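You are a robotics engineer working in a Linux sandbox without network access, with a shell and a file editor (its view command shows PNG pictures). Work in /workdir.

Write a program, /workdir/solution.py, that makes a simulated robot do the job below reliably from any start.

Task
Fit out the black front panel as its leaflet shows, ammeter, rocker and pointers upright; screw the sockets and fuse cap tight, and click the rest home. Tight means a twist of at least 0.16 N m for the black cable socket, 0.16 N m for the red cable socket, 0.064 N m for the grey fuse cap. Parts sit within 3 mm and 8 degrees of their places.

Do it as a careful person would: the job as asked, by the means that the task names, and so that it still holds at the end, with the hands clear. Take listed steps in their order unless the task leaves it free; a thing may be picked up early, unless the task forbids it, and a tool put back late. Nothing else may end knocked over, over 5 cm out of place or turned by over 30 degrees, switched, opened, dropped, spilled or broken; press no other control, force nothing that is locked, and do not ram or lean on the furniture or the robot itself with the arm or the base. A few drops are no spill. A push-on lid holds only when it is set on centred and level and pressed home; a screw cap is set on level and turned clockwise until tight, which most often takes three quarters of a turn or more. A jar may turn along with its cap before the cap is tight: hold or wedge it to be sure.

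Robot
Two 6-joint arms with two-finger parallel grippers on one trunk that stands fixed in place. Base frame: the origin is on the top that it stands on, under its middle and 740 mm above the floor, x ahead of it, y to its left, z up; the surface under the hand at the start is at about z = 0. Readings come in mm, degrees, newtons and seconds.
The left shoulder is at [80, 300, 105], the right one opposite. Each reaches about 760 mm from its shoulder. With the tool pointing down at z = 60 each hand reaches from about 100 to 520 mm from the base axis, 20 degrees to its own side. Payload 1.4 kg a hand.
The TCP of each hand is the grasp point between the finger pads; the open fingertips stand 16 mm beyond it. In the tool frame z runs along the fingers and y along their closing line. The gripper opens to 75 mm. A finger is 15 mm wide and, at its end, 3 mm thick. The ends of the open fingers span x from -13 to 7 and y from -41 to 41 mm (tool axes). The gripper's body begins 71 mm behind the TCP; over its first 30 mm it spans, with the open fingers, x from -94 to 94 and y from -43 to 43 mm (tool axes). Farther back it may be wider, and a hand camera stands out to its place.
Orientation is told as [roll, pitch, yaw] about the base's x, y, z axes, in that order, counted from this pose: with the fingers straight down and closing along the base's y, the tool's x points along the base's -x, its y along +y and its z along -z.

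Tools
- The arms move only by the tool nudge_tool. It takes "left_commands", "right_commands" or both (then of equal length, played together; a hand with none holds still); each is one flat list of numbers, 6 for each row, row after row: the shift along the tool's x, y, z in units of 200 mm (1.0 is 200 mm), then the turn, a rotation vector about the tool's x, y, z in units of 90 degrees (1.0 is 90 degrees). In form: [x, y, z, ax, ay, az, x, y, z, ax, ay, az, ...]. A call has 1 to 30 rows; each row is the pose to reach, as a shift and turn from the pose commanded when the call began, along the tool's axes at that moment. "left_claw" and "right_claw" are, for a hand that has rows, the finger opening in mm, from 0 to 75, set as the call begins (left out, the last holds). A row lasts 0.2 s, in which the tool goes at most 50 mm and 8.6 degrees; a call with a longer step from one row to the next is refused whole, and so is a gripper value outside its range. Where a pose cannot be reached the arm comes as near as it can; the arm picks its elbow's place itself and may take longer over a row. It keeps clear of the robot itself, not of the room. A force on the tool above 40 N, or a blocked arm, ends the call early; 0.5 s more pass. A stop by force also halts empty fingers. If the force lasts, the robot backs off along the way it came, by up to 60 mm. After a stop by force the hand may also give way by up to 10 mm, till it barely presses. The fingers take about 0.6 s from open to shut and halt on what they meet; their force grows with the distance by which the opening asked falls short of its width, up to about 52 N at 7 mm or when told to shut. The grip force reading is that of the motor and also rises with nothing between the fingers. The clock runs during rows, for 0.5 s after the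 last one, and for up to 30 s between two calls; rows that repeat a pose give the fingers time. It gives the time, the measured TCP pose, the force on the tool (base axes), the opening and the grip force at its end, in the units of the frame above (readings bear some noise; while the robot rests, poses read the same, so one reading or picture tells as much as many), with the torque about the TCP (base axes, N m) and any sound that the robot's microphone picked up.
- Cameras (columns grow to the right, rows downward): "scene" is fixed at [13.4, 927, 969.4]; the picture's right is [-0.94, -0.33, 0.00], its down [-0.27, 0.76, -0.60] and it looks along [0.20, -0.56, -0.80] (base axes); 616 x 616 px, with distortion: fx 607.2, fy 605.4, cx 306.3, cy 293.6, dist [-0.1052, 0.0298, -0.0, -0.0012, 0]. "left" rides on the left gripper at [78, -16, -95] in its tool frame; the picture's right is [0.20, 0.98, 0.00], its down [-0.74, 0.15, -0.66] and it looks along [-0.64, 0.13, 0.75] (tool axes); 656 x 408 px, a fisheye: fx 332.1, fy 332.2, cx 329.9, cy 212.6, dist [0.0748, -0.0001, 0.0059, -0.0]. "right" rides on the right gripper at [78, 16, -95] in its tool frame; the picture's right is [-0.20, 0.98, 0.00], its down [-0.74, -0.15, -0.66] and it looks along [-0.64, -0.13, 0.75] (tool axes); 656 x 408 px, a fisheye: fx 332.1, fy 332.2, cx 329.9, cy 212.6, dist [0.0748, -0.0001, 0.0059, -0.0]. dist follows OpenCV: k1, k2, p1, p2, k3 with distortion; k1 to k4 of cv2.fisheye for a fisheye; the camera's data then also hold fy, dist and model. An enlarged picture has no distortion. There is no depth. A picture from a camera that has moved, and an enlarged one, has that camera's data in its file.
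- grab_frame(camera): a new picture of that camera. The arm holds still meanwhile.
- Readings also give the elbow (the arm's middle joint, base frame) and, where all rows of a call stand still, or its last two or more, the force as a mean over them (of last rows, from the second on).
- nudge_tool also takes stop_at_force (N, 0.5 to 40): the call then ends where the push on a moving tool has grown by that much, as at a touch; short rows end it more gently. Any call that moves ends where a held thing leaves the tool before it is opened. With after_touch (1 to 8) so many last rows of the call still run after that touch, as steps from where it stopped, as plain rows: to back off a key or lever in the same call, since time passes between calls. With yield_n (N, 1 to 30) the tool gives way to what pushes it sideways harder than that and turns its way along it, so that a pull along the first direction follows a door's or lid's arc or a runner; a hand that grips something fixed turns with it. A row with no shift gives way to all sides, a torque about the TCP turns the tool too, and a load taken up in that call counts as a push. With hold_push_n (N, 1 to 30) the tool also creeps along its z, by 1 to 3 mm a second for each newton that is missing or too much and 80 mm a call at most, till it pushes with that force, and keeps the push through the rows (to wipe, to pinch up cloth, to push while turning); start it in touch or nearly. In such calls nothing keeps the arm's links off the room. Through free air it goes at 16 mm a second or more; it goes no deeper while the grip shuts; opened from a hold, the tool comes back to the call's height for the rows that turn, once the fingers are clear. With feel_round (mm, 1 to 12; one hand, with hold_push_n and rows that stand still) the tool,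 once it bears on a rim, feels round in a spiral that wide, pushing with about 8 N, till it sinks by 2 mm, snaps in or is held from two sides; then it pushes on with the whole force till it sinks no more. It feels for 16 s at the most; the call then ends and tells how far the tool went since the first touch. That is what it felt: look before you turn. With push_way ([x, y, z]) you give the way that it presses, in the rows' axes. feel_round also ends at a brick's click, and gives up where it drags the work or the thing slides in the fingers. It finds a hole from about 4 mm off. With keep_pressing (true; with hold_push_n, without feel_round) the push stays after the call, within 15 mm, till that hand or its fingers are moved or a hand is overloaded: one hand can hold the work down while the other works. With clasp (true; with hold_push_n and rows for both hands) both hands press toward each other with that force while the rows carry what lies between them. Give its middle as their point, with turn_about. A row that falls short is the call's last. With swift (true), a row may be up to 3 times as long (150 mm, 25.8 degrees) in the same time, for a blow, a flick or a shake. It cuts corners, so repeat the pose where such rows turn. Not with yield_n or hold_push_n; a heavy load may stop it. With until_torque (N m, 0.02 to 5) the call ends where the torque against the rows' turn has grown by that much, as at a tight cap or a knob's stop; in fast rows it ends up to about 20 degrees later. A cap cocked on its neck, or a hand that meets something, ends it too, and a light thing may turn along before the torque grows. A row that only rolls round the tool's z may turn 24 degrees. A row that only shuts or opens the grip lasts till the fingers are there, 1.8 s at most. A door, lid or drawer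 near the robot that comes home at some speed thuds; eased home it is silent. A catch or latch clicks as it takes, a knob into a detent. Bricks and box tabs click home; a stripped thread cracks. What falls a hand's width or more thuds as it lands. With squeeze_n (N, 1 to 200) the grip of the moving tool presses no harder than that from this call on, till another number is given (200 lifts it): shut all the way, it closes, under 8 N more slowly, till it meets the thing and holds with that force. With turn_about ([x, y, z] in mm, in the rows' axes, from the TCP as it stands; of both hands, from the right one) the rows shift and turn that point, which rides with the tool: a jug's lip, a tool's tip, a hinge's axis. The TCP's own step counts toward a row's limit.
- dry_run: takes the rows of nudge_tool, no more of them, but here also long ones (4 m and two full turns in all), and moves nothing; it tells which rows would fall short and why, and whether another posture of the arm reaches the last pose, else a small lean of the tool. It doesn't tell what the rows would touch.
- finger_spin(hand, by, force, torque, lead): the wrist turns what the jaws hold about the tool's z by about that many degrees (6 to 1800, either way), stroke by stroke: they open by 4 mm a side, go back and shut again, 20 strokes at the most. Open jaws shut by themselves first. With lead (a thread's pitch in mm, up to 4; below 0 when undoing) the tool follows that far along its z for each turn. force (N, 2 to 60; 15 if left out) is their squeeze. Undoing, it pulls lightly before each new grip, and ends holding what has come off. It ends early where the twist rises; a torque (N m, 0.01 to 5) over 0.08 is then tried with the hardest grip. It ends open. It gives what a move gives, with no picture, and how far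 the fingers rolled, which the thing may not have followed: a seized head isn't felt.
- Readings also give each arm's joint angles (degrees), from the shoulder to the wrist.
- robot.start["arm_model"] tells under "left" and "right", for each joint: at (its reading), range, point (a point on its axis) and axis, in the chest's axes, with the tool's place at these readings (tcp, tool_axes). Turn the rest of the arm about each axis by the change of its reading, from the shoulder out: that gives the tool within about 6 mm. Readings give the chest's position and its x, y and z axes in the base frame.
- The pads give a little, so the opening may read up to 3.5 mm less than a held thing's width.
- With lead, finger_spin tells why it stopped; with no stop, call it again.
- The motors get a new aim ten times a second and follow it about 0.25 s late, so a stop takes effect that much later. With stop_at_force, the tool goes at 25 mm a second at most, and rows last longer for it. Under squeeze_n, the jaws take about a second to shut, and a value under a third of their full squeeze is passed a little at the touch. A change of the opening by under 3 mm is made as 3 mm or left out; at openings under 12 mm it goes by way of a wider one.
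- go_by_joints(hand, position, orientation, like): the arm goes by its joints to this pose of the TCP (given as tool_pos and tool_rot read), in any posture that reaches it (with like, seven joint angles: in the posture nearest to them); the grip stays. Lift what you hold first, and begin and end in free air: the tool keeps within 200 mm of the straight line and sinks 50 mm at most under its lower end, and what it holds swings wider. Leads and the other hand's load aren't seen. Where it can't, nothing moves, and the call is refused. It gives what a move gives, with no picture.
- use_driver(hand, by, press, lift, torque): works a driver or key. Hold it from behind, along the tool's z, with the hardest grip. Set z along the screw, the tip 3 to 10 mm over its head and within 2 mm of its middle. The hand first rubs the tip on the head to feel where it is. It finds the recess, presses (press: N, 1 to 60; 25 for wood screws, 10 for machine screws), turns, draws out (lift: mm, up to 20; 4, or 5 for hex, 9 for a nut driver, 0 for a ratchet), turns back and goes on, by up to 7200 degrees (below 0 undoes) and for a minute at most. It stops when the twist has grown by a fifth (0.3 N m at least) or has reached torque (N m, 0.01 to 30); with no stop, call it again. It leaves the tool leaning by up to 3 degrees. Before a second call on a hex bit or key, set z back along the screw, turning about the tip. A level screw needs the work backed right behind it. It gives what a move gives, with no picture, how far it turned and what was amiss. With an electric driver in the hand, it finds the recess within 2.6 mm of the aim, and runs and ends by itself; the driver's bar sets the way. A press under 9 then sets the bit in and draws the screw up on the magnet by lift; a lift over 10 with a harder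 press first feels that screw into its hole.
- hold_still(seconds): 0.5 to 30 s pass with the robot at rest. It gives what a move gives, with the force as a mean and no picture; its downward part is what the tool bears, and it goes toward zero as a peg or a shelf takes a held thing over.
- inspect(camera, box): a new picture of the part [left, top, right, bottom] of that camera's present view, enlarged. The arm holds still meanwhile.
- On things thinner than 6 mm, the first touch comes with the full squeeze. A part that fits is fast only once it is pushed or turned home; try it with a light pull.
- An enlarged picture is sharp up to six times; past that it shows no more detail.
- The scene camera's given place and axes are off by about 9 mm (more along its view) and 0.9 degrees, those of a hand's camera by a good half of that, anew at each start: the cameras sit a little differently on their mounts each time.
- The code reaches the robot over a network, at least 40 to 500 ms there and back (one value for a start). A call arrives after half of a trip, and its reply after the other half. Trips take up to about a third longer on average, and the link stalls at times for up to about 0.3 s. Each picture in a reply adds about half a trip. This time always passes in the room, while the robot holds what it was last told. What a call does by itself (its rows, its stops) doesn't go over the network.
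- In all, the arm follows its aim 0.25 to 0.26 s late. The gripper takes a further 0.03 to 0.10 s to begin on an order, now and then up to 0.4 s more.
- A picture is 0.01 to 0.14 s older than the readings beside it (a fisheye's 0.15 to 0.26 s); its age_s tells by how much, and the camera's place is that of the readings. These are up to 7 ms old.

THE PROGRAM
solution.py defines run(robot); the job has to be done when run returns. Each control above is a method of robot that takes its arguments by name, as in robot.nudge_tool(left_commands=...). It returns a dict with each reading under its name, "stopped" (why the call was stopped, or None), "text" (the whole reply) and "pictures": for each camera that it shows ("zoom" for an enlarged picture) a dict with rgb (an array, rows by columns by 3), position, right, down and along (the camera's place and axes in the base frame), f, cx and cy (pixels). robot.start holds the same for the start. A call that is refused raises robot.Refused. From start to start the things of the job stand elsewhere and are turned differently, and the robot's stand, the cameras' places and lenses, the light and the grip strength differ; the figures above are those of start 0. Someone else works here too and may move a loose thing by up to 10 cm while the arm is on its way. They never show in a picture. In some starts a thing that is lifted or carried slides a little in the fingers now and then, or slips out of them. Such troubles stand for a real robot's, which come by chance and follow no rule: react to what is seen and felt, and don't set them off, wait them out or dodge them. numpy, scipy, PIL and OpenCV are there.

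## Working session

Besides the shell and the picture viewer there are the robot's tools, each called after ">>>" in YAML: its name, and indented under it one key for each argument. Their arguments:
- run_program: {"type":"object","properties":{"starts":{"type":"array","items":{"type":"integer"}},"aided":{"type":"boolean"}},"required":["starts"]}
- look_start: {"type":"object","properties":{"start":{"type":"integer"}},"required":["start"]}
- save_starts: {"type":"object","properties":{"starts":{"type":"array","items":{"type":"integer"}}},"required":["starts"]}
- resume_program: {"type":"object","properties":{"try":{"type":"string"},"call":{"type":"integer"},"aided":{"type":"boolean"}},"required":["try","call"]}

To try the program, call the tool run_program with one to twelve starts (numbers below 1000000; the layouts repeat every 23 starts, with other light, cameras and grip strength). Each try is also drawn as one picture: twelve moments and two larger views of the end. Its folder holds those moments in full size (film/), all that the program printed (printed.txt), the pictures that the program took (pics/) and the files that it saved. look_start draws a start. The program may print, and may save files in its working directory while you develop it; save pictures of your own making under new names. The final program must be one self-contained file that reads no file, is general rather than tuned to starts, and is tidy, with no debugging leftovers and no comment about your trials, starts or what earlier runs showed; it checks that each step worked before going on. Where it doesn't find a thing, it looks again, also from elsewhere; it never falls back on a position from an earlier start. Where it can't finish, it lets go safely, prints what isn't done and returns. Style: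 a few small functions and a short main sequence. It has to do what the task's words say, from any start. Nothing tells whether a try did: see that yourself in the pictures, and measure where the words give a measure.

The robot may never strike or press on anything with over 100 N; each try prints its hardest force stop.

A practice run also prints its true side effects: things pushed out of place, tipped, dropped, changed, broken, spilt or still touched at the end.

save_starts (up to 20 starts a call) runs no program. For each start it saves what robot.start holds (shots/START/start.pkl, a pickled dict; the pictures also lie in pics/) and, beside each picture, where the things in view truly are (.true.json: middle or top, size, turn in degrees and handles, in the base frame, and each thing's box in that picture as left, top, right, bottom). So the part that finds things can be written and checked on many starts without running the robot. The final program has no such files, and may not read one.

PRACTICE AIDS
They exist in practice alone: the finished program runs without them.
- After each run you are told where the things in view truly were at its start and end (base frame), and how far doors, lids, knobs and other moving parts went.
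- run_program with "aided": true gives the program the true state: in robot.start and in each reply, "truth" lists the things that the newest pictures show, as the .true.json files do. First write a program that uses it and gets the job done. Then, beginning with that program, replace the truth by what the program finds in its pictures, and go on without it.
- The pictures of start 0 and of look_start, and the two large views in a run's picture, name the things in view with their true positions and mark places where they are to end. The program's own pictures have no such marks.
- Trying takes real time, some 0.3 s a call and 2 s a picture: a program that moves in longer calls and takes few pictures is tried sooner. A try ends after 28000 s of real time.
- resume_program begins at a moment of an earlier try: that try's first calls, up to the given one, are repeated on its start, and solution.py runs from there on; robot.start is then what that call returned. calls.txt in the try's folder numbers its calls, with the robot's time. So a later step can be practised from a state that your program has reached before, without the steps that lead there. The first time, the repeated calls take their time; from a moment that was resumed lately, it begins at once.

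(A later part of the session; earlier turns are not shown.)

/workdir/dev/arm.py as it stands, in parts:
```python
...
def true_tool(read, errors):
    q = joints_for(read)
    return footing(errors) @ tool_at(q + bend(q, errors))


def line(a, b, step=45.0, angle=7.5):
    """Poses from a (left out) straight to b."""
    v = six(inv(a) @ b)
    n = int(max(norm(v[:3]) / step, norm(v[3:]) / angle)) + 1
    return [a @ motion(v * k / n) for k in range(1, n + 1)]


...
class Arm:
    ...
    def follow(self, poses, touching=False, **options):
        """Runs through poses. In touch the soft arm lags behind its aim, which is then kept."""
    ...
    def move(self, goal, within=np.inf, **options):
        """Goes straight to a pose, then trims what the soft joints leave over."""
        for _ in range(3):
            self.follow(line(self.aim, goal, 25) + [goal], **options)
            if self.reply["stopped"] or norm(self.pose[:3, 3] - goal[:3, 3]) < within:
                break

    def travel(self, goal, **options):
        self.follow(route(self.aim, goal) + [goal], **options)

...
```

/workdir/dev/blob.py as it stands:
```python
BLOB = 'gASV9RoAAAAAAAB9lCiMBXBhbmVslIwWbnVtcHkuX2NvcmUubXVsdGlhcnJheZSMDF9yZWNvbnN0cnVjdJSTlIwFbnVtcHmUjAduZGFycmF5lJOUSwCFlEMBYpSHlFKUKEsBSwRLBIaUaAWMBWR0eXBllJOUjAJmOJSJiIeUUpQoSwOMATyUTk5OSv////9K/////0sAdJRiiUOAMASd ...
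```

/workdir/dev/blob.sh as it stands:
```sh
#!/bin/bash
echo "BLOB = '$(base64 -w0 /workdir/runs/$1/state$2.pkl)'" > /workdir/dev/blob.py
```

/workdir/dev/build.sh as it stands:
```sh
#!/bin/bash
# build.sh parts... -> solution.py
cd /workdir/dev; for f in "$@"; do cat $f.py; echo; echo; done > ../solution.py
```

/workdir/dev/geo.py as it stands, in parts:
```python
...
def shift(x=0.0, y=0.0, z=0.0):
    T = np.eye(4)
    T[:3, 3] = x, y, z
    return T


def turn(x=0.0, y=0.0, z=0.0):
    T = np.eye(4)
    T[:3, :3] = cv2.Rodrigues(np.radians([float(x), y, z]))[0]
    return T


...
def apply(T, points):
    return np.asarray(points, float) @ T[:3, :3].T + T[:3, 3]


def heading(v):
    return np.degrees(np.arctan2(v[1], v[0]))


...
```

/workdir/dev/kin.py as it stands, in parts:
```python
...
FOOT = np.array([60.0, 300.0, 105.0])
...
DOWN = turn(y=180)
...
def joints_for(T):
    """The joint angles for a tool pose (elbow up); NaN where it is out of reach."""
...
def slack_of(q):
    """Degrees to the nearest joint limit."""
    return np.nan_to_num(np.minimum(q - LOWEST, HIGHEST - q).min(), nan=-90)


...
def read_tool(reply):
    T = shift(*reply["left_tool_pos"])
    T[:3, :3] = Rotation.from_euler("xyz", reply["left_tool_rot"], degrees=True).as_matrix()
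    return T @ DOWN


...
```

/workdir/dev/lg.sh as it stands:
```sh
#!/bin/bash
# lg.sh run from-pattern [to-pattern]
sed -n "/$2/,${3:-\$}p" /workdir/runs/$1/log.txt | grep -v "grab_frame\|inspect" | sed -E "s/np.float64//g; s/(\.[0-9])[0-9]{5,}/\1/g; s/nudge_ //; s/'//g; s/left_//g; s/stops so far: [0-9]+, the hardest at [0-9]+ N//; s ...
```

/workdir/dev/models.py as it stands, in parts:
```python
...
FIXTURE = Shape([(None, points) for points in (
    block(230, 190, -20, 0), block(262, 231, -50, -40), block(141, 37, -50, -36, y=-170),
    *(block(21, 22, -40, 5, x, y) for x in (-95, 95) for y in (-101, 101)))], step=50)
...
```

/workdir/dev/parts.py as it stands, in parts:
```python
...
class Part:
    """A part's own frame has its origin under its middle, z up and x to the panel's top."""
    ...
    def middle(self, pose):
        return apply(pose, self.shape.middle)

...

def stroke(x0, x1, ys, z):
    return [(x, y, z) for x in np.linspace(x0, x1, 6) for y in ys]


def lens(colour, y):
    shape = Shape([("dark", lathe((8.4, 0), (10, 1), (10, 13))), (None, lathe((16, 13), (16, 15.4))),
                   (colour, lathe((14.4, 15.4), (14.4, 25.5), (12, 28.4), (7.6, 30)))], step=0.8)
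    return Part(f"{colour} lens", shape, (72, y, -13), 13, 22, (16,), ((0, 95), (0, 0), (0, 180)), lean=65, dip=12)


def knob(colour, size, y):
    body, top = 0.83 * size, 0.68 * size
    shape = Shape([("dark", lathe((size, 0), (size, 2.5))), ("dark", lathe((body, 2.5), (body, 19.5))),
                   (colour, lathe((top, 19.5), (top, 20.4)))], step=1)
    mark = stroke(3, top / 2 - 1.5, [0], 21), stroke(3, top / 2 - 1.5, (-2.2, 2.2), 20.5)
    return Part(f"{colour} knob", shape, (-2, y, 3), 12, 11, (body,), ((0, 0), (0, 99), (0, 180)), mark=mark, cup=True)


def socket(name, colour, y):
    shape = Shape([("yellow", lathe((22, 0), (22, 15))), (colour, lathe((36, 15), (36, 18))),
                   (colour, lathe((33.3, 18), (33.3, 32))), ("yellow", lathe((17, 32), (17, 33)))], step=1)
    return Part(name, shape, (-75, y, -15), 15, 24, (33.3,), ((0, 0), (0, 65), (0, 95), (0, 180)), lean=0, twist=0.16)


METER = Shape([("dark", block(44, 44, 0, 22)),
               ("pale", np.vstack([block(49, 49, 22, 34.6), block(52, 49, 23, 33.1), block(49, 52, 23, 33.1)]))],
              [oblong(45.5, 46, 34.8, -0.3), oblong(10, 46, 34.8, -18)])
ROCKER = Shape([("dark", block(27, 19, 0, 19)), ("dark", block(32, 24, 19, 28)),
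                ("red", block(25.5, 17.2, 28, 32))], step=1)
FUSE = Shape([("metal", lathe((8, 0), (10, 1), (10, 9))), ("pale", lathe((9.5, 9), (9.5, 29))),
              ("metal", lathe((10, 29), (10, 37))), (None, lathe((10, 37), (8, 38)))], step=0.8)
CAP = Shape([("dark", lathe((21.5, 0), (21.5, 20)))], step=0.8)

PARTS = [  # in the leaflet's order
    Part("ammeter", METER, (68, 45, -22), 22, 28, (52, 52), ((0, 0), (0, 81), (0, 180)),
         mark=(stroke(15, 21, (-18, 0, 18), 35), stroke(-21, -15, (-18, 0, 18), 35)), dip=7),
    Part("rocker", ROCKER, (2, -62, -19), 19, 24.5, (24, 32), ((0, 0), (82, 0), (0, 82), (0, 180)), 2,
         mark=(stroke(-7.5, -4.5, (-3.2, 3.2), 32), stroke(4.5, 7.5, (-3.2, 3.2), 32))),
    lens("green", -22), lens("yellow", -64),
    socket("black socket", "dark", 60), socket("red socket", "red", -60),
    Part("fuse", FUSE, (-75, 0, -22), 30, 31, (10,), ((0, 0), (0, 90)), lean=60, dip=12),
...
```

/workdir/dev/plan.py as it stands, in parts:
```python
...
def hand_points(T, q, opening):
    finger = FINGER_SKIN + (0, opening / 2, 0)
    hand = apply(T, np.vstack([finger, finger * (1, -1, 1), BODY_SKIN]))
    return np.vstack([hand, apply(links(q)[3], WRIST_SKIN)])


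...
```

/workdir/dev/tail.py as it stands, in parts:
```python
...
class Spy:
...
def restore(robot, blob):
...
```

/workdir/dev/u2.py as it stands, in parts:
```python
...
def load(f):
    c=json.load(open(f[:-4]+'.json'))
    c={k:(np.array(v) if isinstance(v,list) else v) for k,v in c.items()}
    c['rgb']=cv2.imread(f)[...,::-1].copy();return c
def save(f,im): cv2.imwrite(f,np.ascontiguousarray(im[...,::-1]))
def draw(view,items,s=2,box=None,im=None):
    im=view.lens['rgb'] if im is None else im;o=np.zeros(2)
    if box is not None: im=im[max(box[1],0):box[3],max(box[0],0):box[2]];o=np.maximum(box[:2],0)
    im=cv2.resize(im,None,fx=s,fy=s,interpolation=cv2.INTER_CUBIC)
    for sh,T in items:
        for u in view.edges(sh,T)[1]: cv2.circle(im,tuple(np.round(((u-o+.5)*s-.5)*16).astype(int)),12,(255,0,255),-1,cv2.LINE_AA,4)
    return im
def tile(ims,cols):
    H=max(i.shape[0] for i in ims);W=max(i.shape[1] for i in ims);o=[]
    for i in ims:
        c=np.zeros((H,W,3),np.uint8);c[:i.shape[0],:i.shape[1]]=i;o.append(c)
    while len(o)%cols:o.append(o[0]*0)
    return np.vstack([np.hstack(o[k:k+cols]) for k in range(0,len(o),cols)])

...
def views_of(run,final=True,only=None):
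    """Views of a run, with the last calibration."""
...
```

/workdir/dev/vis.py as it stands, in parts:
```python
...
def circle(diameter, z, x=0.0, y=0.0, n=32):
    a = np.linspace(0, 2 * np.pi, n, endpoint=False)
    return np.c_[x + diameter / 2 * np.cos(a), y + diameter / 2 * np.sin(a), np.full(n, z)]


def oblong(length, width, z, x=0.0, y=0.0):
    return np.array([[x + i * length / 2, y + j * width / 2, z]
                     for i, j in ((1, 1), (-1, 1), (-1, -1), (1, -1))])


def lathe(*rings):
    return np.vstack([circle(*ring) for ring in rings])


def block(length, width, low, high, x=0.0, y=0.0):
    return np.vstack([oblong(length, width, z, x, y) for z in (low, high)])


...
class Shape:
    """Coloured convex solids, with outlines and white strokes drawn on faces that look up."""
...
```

View /workdir/tmp/a.png

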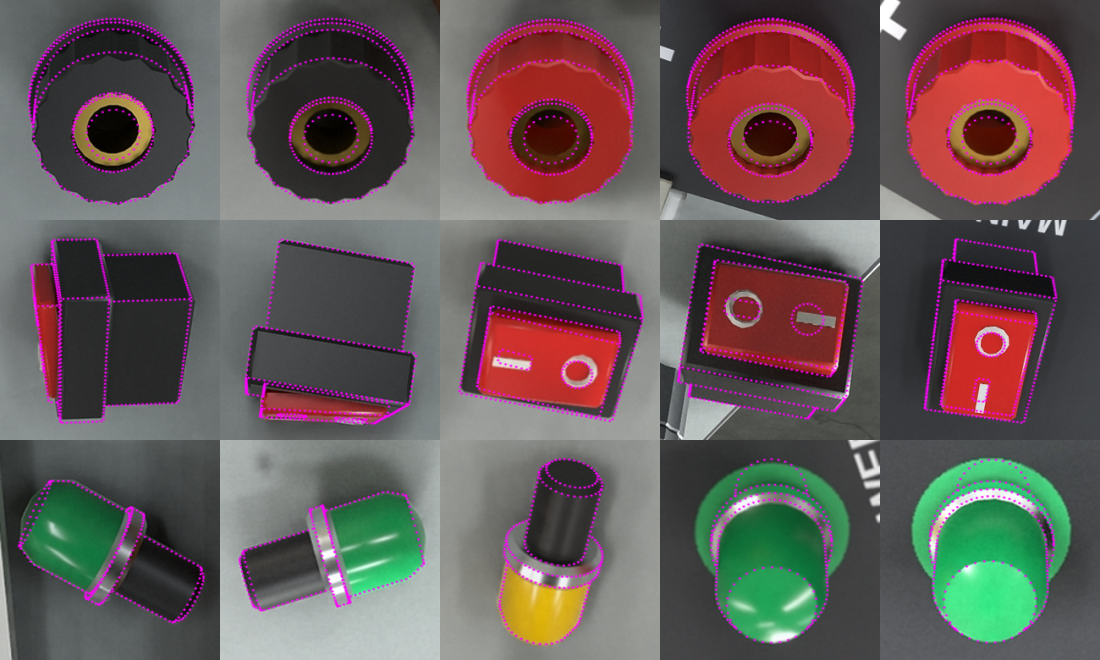

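View /workdir/tmp/b.png

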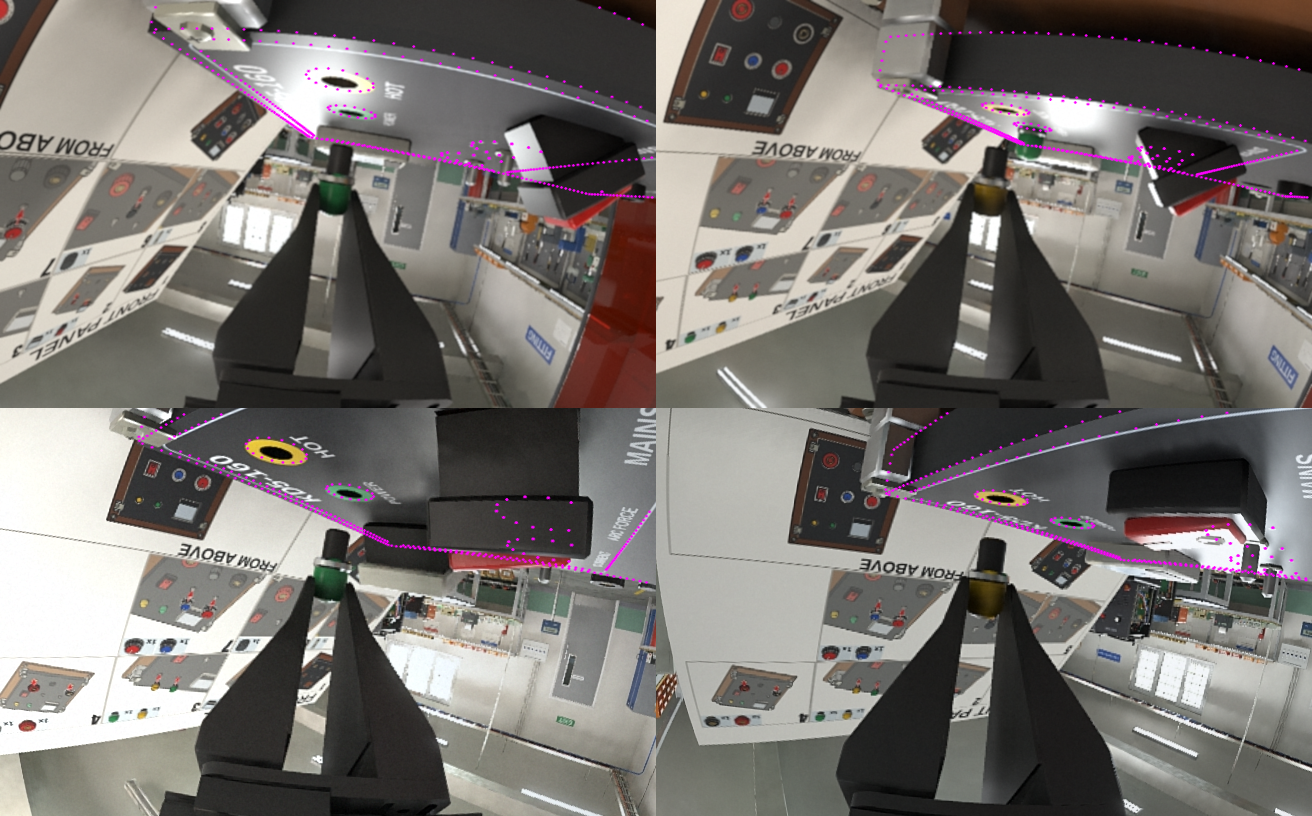

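```bash
cd /workdir; python3 - <<'E'
exec(open('/workdir/dev/u2.py').read())
C={c[0]:c for c in pickle.load(open('runs/019_start15/calls.pkl','rb'))}
E=pickle.load(open('runs/019_start15/state031.pkl','rb'))['errors'];print(E)
for n in (189,190,191,192):
    r=C[n][3];T=true_tool(read_tool(r),E);q=joints_for(T)
    print(n,T[:3,3],'z',T[:3,2],'x',T[:3,0],'F',r['left_ft_force'],'M',r['left_torque'],q)
pts=hand_points(T,q,30);i=np.argsort(pts[:,2])
far=pts[norm(pts-T[:3,3],axis=1)>50];j=far[:,2].argmin();print(far[j],apply(inv(T),far[j]))
F=np.array(C[191][3]['left_ft_force']);M=np.array(C[191][3]['left_torque'])*1000
print('line',T[:3,3]+np.cross(F,M)/F.dot(F),F/norm(F))
E
ls runs/019_start15/film
```

```text
[ 0.   -0.07  0.3   2.85 -0.39 -4.33  0.03  0.05  0.67  0.36  1.16 -0.83  1.14 -0.04 -0.1  -0.06 -1.78  0.05 -0.47]
189 [ 91.48 477.72  32.9 ] z [ 0.63  0.1  -0.77] x [0.76 0.12 0.64] F [1.1, 0.3, 1.4] M [-0.05, -0.01, 0.03] [-124.42    1.07  144.05   54.64   54.79   58.21]
190 [ 99.91 481.53  21.79] z [ 0.62  0.1  -0.78] x [0.76 0.14 0.63] F [-8.2, -5.3, 15.0] M [0.05, 1.85, 0.7] [-121.5     1.52  146.28   49.45   54.26   62.76]
191 [100.56 481.84  20.56] z [ 0.62  0.11 -0.78] x [0.77 0.14 0.63] F [-9.2, -9.3, 23.8] M [0.14, 2.84, 1.27] [-121.3     1.14  146.79   48.65   54.25   63.55]
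192 [101.04 481.58  20.27] z [ 0.61  0.1  -0.79] x [0.77 0.14 0.62] F [0.4, -1.5, 3.2] M [0.01, 0.33, 0.13] [-120.78    0.62  146.83   48.68   54.85   64.4 ]
[-14.42 501.55   9.4 ] [-93. -40. -60.]
line [ -6.61 501.94 -13.39] [-0.34 -0.34  0.88]
00_0s.png
01_33s.png
02_82s.png
03_103s.png
04_156s.png
05_205s.png
06_303s.png
07_376s.png
08_529s.png
09_663s.png
10_934s.png
11_1003s.png
```

```bash
cd /workdir; python3 - <<'E'
exec(open('/workdir/dev/u2.py').read())
o=[]
for run,n in (('019_start5',159),('019_start15',317),('019_start15',362),('019_start15',366),('019_start6',332),('019_start6',337)):
    v=views_of(run,False,{n})[0];P=pickle.load(open(f'runs/{run}/state031.pkl','rb'))['panel']
    im=draw(v,[(FIXTURE2:=Shape([(None,p) for _,p in FIXTURE.solids],step=2),P)],1);o.append(cv2.resize(im,(400,400),interpolation=cv2.INTER_AREA))
save('tmp/a.png',tile(o,3))
E
dev/lg.sh 019_start15 "#31[67]" "/#32[4]/" | cut -c1-150;  dev/lg.sh 019_start15 "#361" "/#370/" | cut -c1-150; cat tmp/p1.py
```

```text
#316 15 {claw: 75} t 567.1 [304.8 552.9 133.4] F [-0.1 0.7 0.6] Tz -0.02 w 75.0 0.0 
measure black socket [(black socket (0.59)) (fuse cap (0.13)) (yellow lens (0.09))]
at [296.17 558.05 15.93] low -0.58 tilt -1.0 yaw 178.73 0.58
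#318 4 {claw: 75} t 572.4 [303.4 550.1 127.2] F [0.7 0.6 0.8] Tz 0.0 w 75.0 0.0 
measure black socket [(black socket (0.6)) (fuse cap (0.12)) (yellow lens (0.09))]
at [296.77 557.73 16.1 ] low -0.42 tilt -1.0 yaw 179.14 0.57
#320 4 {claw: 75} t 577.7 [305.2 551.9 127.9] F [-2.2 -1.6 -1.5] Tz -0.01 w 75.0 0.1 
measure black socket [(black socket (0.6)) (fuse cap (0.13)) (yellow lens (0.09))]
at [295.98 557.28 15.96] low -0.57 tilt -1.0 yaw 179.24 0.58
#322 4 {claw: 75} t 583.1 [305.8 552.0 131.3] F [1.1 1.5 0.7] Tz 0.0 w 75.0 0.0 
measure black socket [(black socket (0.59)) (fuse cap (0.13)) (yellow lens (0.09))]
at [297.1 557.39 16.14] low -0.37 tilt -1.0 yaw 178.57 0.59
===== red socket
#324 20 {claw: 75} t 591.8 [407.9 20.1 126.8] F [6.5 -4.3 2.7] Tz 0.01 w 75.0 0.1 
#361 22 {claw: 75} t 672.5 [445.8 8.8 124.4] F [4.5 -3.4 2.1] Tz 0.02 w 75.0 0.3 
measure red socket [(red socket (0.33)) (fuse cap (0.11)) (red knob (0.11))]
at [473.31 -7.01 16.65] low -0.39 tilt 0.43 yaw -24.79 0.39
#363 4 {claw: 75} t 675.6 [447.6 2.8 130.1] F [-4.0 3.7 -3.7] Tz -0.01 w 75.0 0.2 
measure red socket [(red socket (0.34)) (fuse cap (0.12)) (red knob (0.1))]
at [473.74 -7.53 16.84] low -0.15 tilt 0.43 yaw -24.62 0.39
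#365 4 {claw: 75} t 678.7 [443.9 2.9 125.4] F [-1.9 2.9 -2.2] Tz 0.0 w 75.0 0.1 
measure red socket [(red socket (0.34)) (fuse cap (0.12)) (red knob (0.1))]
at [475.75 -8.77 17.06] low 0.05 tilt 0.43 yaw -24.89 0.38
#367 4 {claw: 75} t 681.9 [449.2 -0.8 132.8] F [-6.3 3.9 -2.5] Tz 0.01 w 75.0 0.0 
measure red socket [(red socket (0.34)) (fuse cap (0.11)) (red knob (0.1))]
at [487.19 -15.48 16.94] low -0.12 tilt 0.43 yaw -24.93 0.36
===== fuse
#369 9 {claw: 75} t 686.0 [385.3 116.9 130.7] F [1.5 -1.7 1.1] Tz -0.01 w 75.0 0.1 
exec(open('/workdir/dev/u2.py').read())
note=lambda *a:None
class FA:
    errors=USUAL_ERRORS
    def can_reach(s,T):
        d=T[:3,3]-FOOT;rel=abs(wrap(heading(-T[:,0])-heading(d)));tilt=np.degrees(np.arcsin(-T[2,0]));r=norm(d[:2])
        tab={0:[180,180,150,110,100,110,110,120],-10:[150,150,130,100,100,100,110,120],-20:[130,130,120,100,90,100,110,120],-30:[110,110,110,110,90,90,100,110],-40:[90,90,100,100,100,90,90,110]}
        if -80<wrap(heading(-T[:,0])-heading(d))<-25: r+=20
        return r>=tab[int(np.clip(round(tilt/10),-4,0)*10)][min(int(round(rel/15)),7)]-5
PAN={0:(323,450),1:(278,500),3:(372,372),5:(374,352),8:(373,300),9:(333,465),10:(373,348),11:(383,465),15:(312,298),19:(370,395),20:(363,374),6:(359,406)}
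for k,c in PAN.items():
    b=Bench(FA(),upright(*c,0,50));t0=time.time();out=[]
    for p in [p for p in PARTS if NAMES[p.name] in LAY[k]]:
        t=LAY[k][NAMES[p.name]];tilt=(0,0) if t['tilt']<20 else ((0,95) if 'lens' in p.name else (82,0))
        b.places[p]=p.resting(*t['centre'][:2],t['yaw']+(0 if 'lens' in p.name else 90),tilt)
    for p in [p for p in PARTS if NAMES[p.name] in LAY[k]]:
        steps=''
        for i in range(4):
            r=Plan(b,p).choose(b.places[p])
            if r[0] is None: steps+='X';break
            T=r[0].tool;steps+=f'{np.degrees(np.arcsin(-T[2,0])):.0f}({r[0].cost:.0f})'
            if r[1] is None: break
            b.places[p]=r[1];steps+='>'
        out.append(p.name[:3]+':'+steps);b.loose.remove(p);del b.places[p]
    print(k,round(time.time()-t0),' '.join(out))
print(len(FINGER_SKIN),len(BODY_SKIN))
```

View /workdir/tmp/a.png

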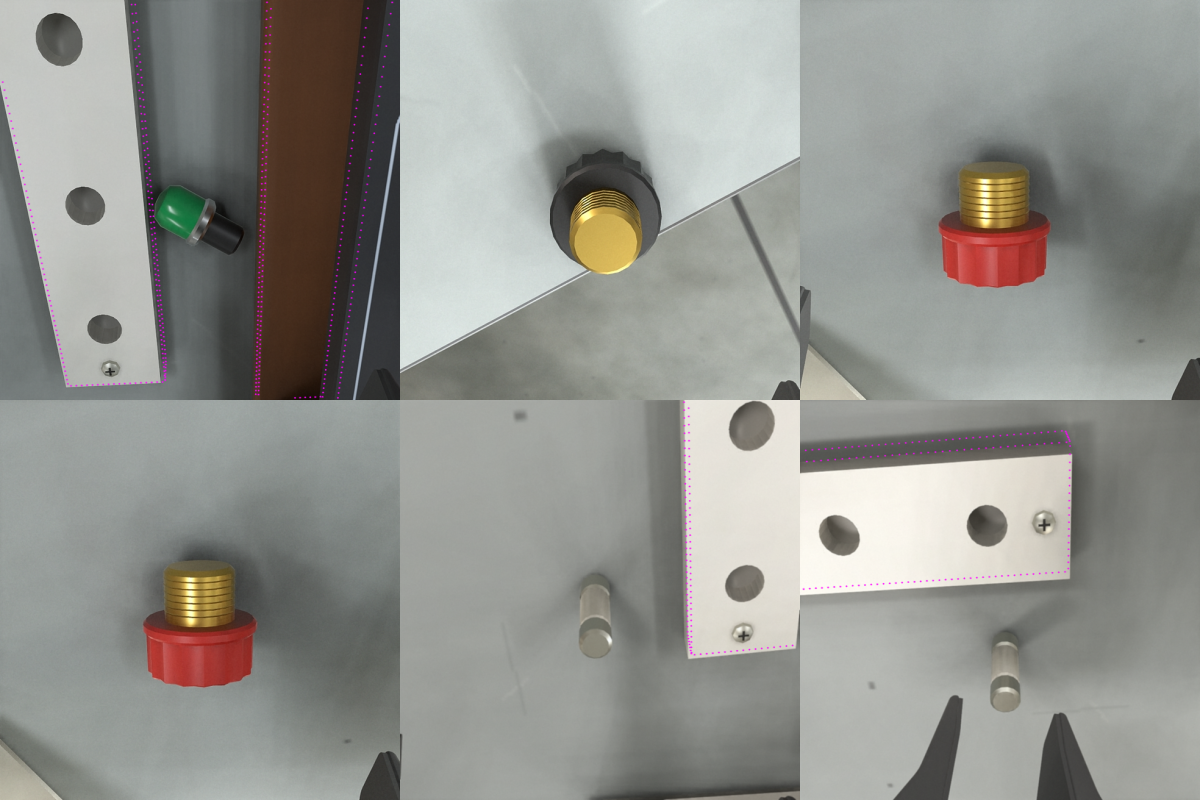

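```bash
cd /workdir; mkdir -p dev/v1 && cp dev/*.py dev/v1/; python3 - <<'E'
s=open('dev/parts.py').read()
a=s.index('def stroke(')
s=s[:a]+'''def stroke(x0, x1, ys, z):
    return [(x, y, z) for x in np.linspace(x0, x1, 6) for y in ys]


def lens(colour, y):
    shape = Shape([("dark", lathe((7.9, 0), (9.8, 1), (9.8, 13.1))), (None, lathe((15.7, 13.1), (15.7, 15.2))),
                   (colour, lathe((13.8, 15.2), (13.8, 25.5), (11.3, 28.2), (3, 29.9)))], step=0.8)
    return Part(f"{colour} lens", shape, (72, y, -12.5), 12.5, 23.5, (14,), ((0, 95), (0, 0)), lean=30, dip=12)


def knob(colour, size, top, y):
    body = 0.85 * size
    shape = Shape([("dark", lathe((size, 0), (size, 3.2))),
                   ("dark", lathe((body, 3.2), (body, 18), (0.77 * size, 20.4))),
                   (colour, lathe((top, 20.4), (top, 21.2)))],
                  [oblong(top / 2, 2.6, 21.6, top / 4 + 1)], step=0.8)
    mark = stroke(3, top / 2 - 1.5, [0], 21.6), stroke(3, top / 2 - 1.5, (-2.6, 2.6), 21.2)
    return Part(f"{colour} knob", shape, (-2, y, 3), 12, 11, (body,), ((0, 0), (0, 99), (0, 180)), mark=mark, cup=True)


def socket(name, colour, y):
    shape = Shape([("yellow", lathe((22, 0), (22, 15))), (colour, lathe((36.3, 15), (36.3, 17.1))),
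                   (colour, lathe((33.4, 17.1), (33.4, 30.9))), ("yellow", lathe((16.7, 30.9), (16.7, 32.6)))],
                  [circle(11, 33.3, n=24)], step=1)
    return Part(name, shape, (-75, y, -15), 15, 24, (33.4,), ((0, 0), (0, 65), (0, 95), (0, 180)), lean=0, twist=0.16)


METER = Shape([("dark", block(44, 44, 0, 22)),
               ("pale", np.vstack([block(49, 49, 22, 34.6), block(52, 49, 23, 33.1), block(49, 52, 23, 33.1)]))],
              [oblong(45.5, 46, 34.8, -0.3), oblong(10, 46, 34.8, -18)])
KEY = shift(z=31.8) @ turn(y=5.7)
ROCKER = Shape([("dark", block(27, 19, 0, 18)), ("dark", block(32, 24, 18, 28)),
                ("red", np.vstack([oblong(25, 17, 28), apply(KEY, oblong(25, 17, 0))]))], step=1)
FUSE = Shape([("metal", lathe((8, 0), (10, 1), (10, 9))), ("pale", lathe((9.5, 9), (9.5, 29.5))),
              ("metal", lathe((10, 29.5), (10, 37))), (None, lathe((10, 37), (8, 38)))], step=0.8)
CAP = Shape([("dark", lathe((21.6, 0), (21.6, 19.4)))], step=0.8)

PARTS = [  # in the leaflet's order
    Part("ammeter", METER, (68, 45, -22), 22, 28, (52, 52), ((0, 0), (0, 81), (0, 180)),
         mark=(stroke(15, 21, (-18, 0, 18), 35), stroke(-21, -15, (-18, 0, 18), 35)), dip=7),
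    Part("rocker", ROCKER, (2, -62, -18), 18, 23.5, (24, 32), ((0, 0), (82, 0), (0, 82), (0, 180)), 2,
         mark=(stroke(-7.5, -4.5, (-2.8, 2.8), 32.5), stroke(4.5, 7.5, (-2.8, 2.8), 31.3))),
    lens("green", -22), lens("yellow", -64),
    socket("black socket", "dark", 60), socket("red socket", "red", -60),
    Part("fuse", FUSE, (-75, 0, -16.5), 24.5, 31, (10,), ((0, 0), (0, 90)), lean=30, dip=12),
    Part("fuse cap", CAP, (-75, 0, 8), 5, 12, (21.6,), ((0, 0), (0, 90)), lean=0, cup=True, twist=0.064),
    knob("red", 36, 25.4, 54), knob("blue", 28, 19.4, -4)]
'''
open('dev/parts.py','w').write(s)
E
cat > dev/e9.py <<'E'
def run(robot):
    robot = Spy(robot); bench = restore(robot, BLOB); arm = bench.arm
    spot = np.array([250., 30, 0]); yaw = heading(spot - FOOT)
    print('places', [(p.name, p.middle(T).round()) for p, T in bench.places.items()])
    def probe(yaw, tilt, roll, opening):
        T = shift(*spot) @ turn(z=yaw) @ turn(y=-tilt) @ turn(x=roll) @ DOWN
        q = joints_for(T)
        if slack_of(q) < 2: return print('skip', yaw, tilt, q)
        pts = hand_points(T, q, opening); i = pts[:, 2].argmin(); T = shift(z=-pts[i, 2]) @ T
        arm.travel(shift(z=35) @ T, left_claw=opening); arm.move(shift(z=22) @ T, 2)
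        arm.follow(line(arm.aim, shift(z=-25) @ T, 2), stop_at_force=5)
        P = arm.pose; pts = hand_points(P, joints_for(P), opening); i = pts[:, 2].argmin(); r = arm.reply
        print(f'tilt {np.degrees(np.arcsin(-P[2,0])):5.1f} roll {np.degrees(np.arcsin(P[2,1])):5.1f} open {opening} tcp z {P[2,3]:5.1f} model low {pts[i,2]:5.1f} at', apply(inv(P), pts[i]).round(), r['left_ft_force'], bool(r['stopped']))
    for tilt in (0, 20, 30, 35, 40, 46, 55): probe(yaw, tilt, 0, 24)
    for tilt in (-20, -28, -33, -38, -45, -55): probe(yaw + 90, tilt, 0, 24)
    for tilt in (-33, -45): probe(yaw + 90, tilt, 0, 60)
    for roll in (25, 40, 55): probe(yaw, 10, roll, 24)
E
cd /workdir; dev/blob.sh 019_start6 031; dev/build.sh geo kin vis models parts match arm panel bench plan job tail blob e9; grep -n "^ *3[01] " runs/019_start6/calls.txt | cut -c1-150; python3 - <<'E'
import pickle
L=pickle.load(open('/workdir/tmp/layouts.pkl','rb'))
print([(k,v['centre'][:2]) for k,v in L[6].items()])
E
```

```text
30:30 70.1 s nudge_tool
31:31 70.3 s grab_frame
[('panel fuse', [423.0, 182.0]), ('ammeter', [413.0, 582.0]), ('mains rocker', [460.0, 133.0]), ('green lamp lens', [170.0, 205.0]), ('yellow lamp lens', [327.0, 118.0]), ('black cable socket', [273.0, 544.0]), ('red cable socket', [295.0, 191.0]), ('grey fuse cap', [396.0, 657.0]), ('red pointer knob', [442.0, 662.0]), ('blue pointer knob', [172.0, 365.0]), ('red scrap tray', [350.0, -390.0]), ('red guard knob', [270.0, -285.0]), ('clear roller guard', [265.0, -165.0]), ('drive leaflet', [629.0, -175.0]), ('yellow roller knob', [390.0, -5.0]), ('worn drive roller', [460.0, -5.0])]
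```

```bash
cd /workdir; ls; ls dev; wc -l dev/*.py; cat dev/build.sh; ls runs | tail -20
```

```text
dev
pics
runs
shots
solution.py
start0
tmp
arm.py
bench.py
blob.py
blob.sh
build.sh
e1.py
e2.py
e3.py
e4.py
e5.py
e6.py
e7.py
e8.py
e9.py
geo.py
job.py
kin.py
kin0.py
lg.sh
lib0.py
ls.sh
match.py
models.py
mont.py
panel.py
parts.py
plan.py
t1.py
t2.py
t3.py
t4.py
t5.py
tail.py
u2.py
util.py
v1
vis.py
   152 dev/arm.py
   129 dev/bench.py
     1 dev/blob.py
    16 dev/e1.py
    19 dev/e2.py
     9 dev/e3.py
    29 dev/e4.py
    25 dev/e5.py
    12 dev/e6.py
    32 dev/e7.py
    13 dev/e8.py
    17 dev/e9.py
    51 dev/geo.py
   114 dev/job.py
    78 dev/kin.py
    19 dev/kin0.py
    73 dev/lib0.py
    91 dev/match.py
    30 dev/models.py
    12 dev/mont.py
    50 dev/panel.py
    83 dev/parts.py
   190 dev/plan.py
     5 dev/t1.py
    64 dev/t2.py
    18 dev/t3.py
    43 dev/t4.py
    17 dev/t5.py
    52 dev/tail.py
    80 dev/u2.py
    21 dev/util.py
   207 dev/vis.py
  1752 total
#!/bin/bash
# build.sh parts... -> solution.py
cd /workdir/dev; for f in "$@"; do cat $f.py; echo; echo; done > ../solution.py
009_start29
009_start6
010_start0
010_start29
010_start6
011_start0
012_start0
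013_start0
013_start19
013_start8
014_start15
014_start5
014_start6
015_start5
016_start5
017_start5
018_start5
019_start15
019_start5
019_start6
```

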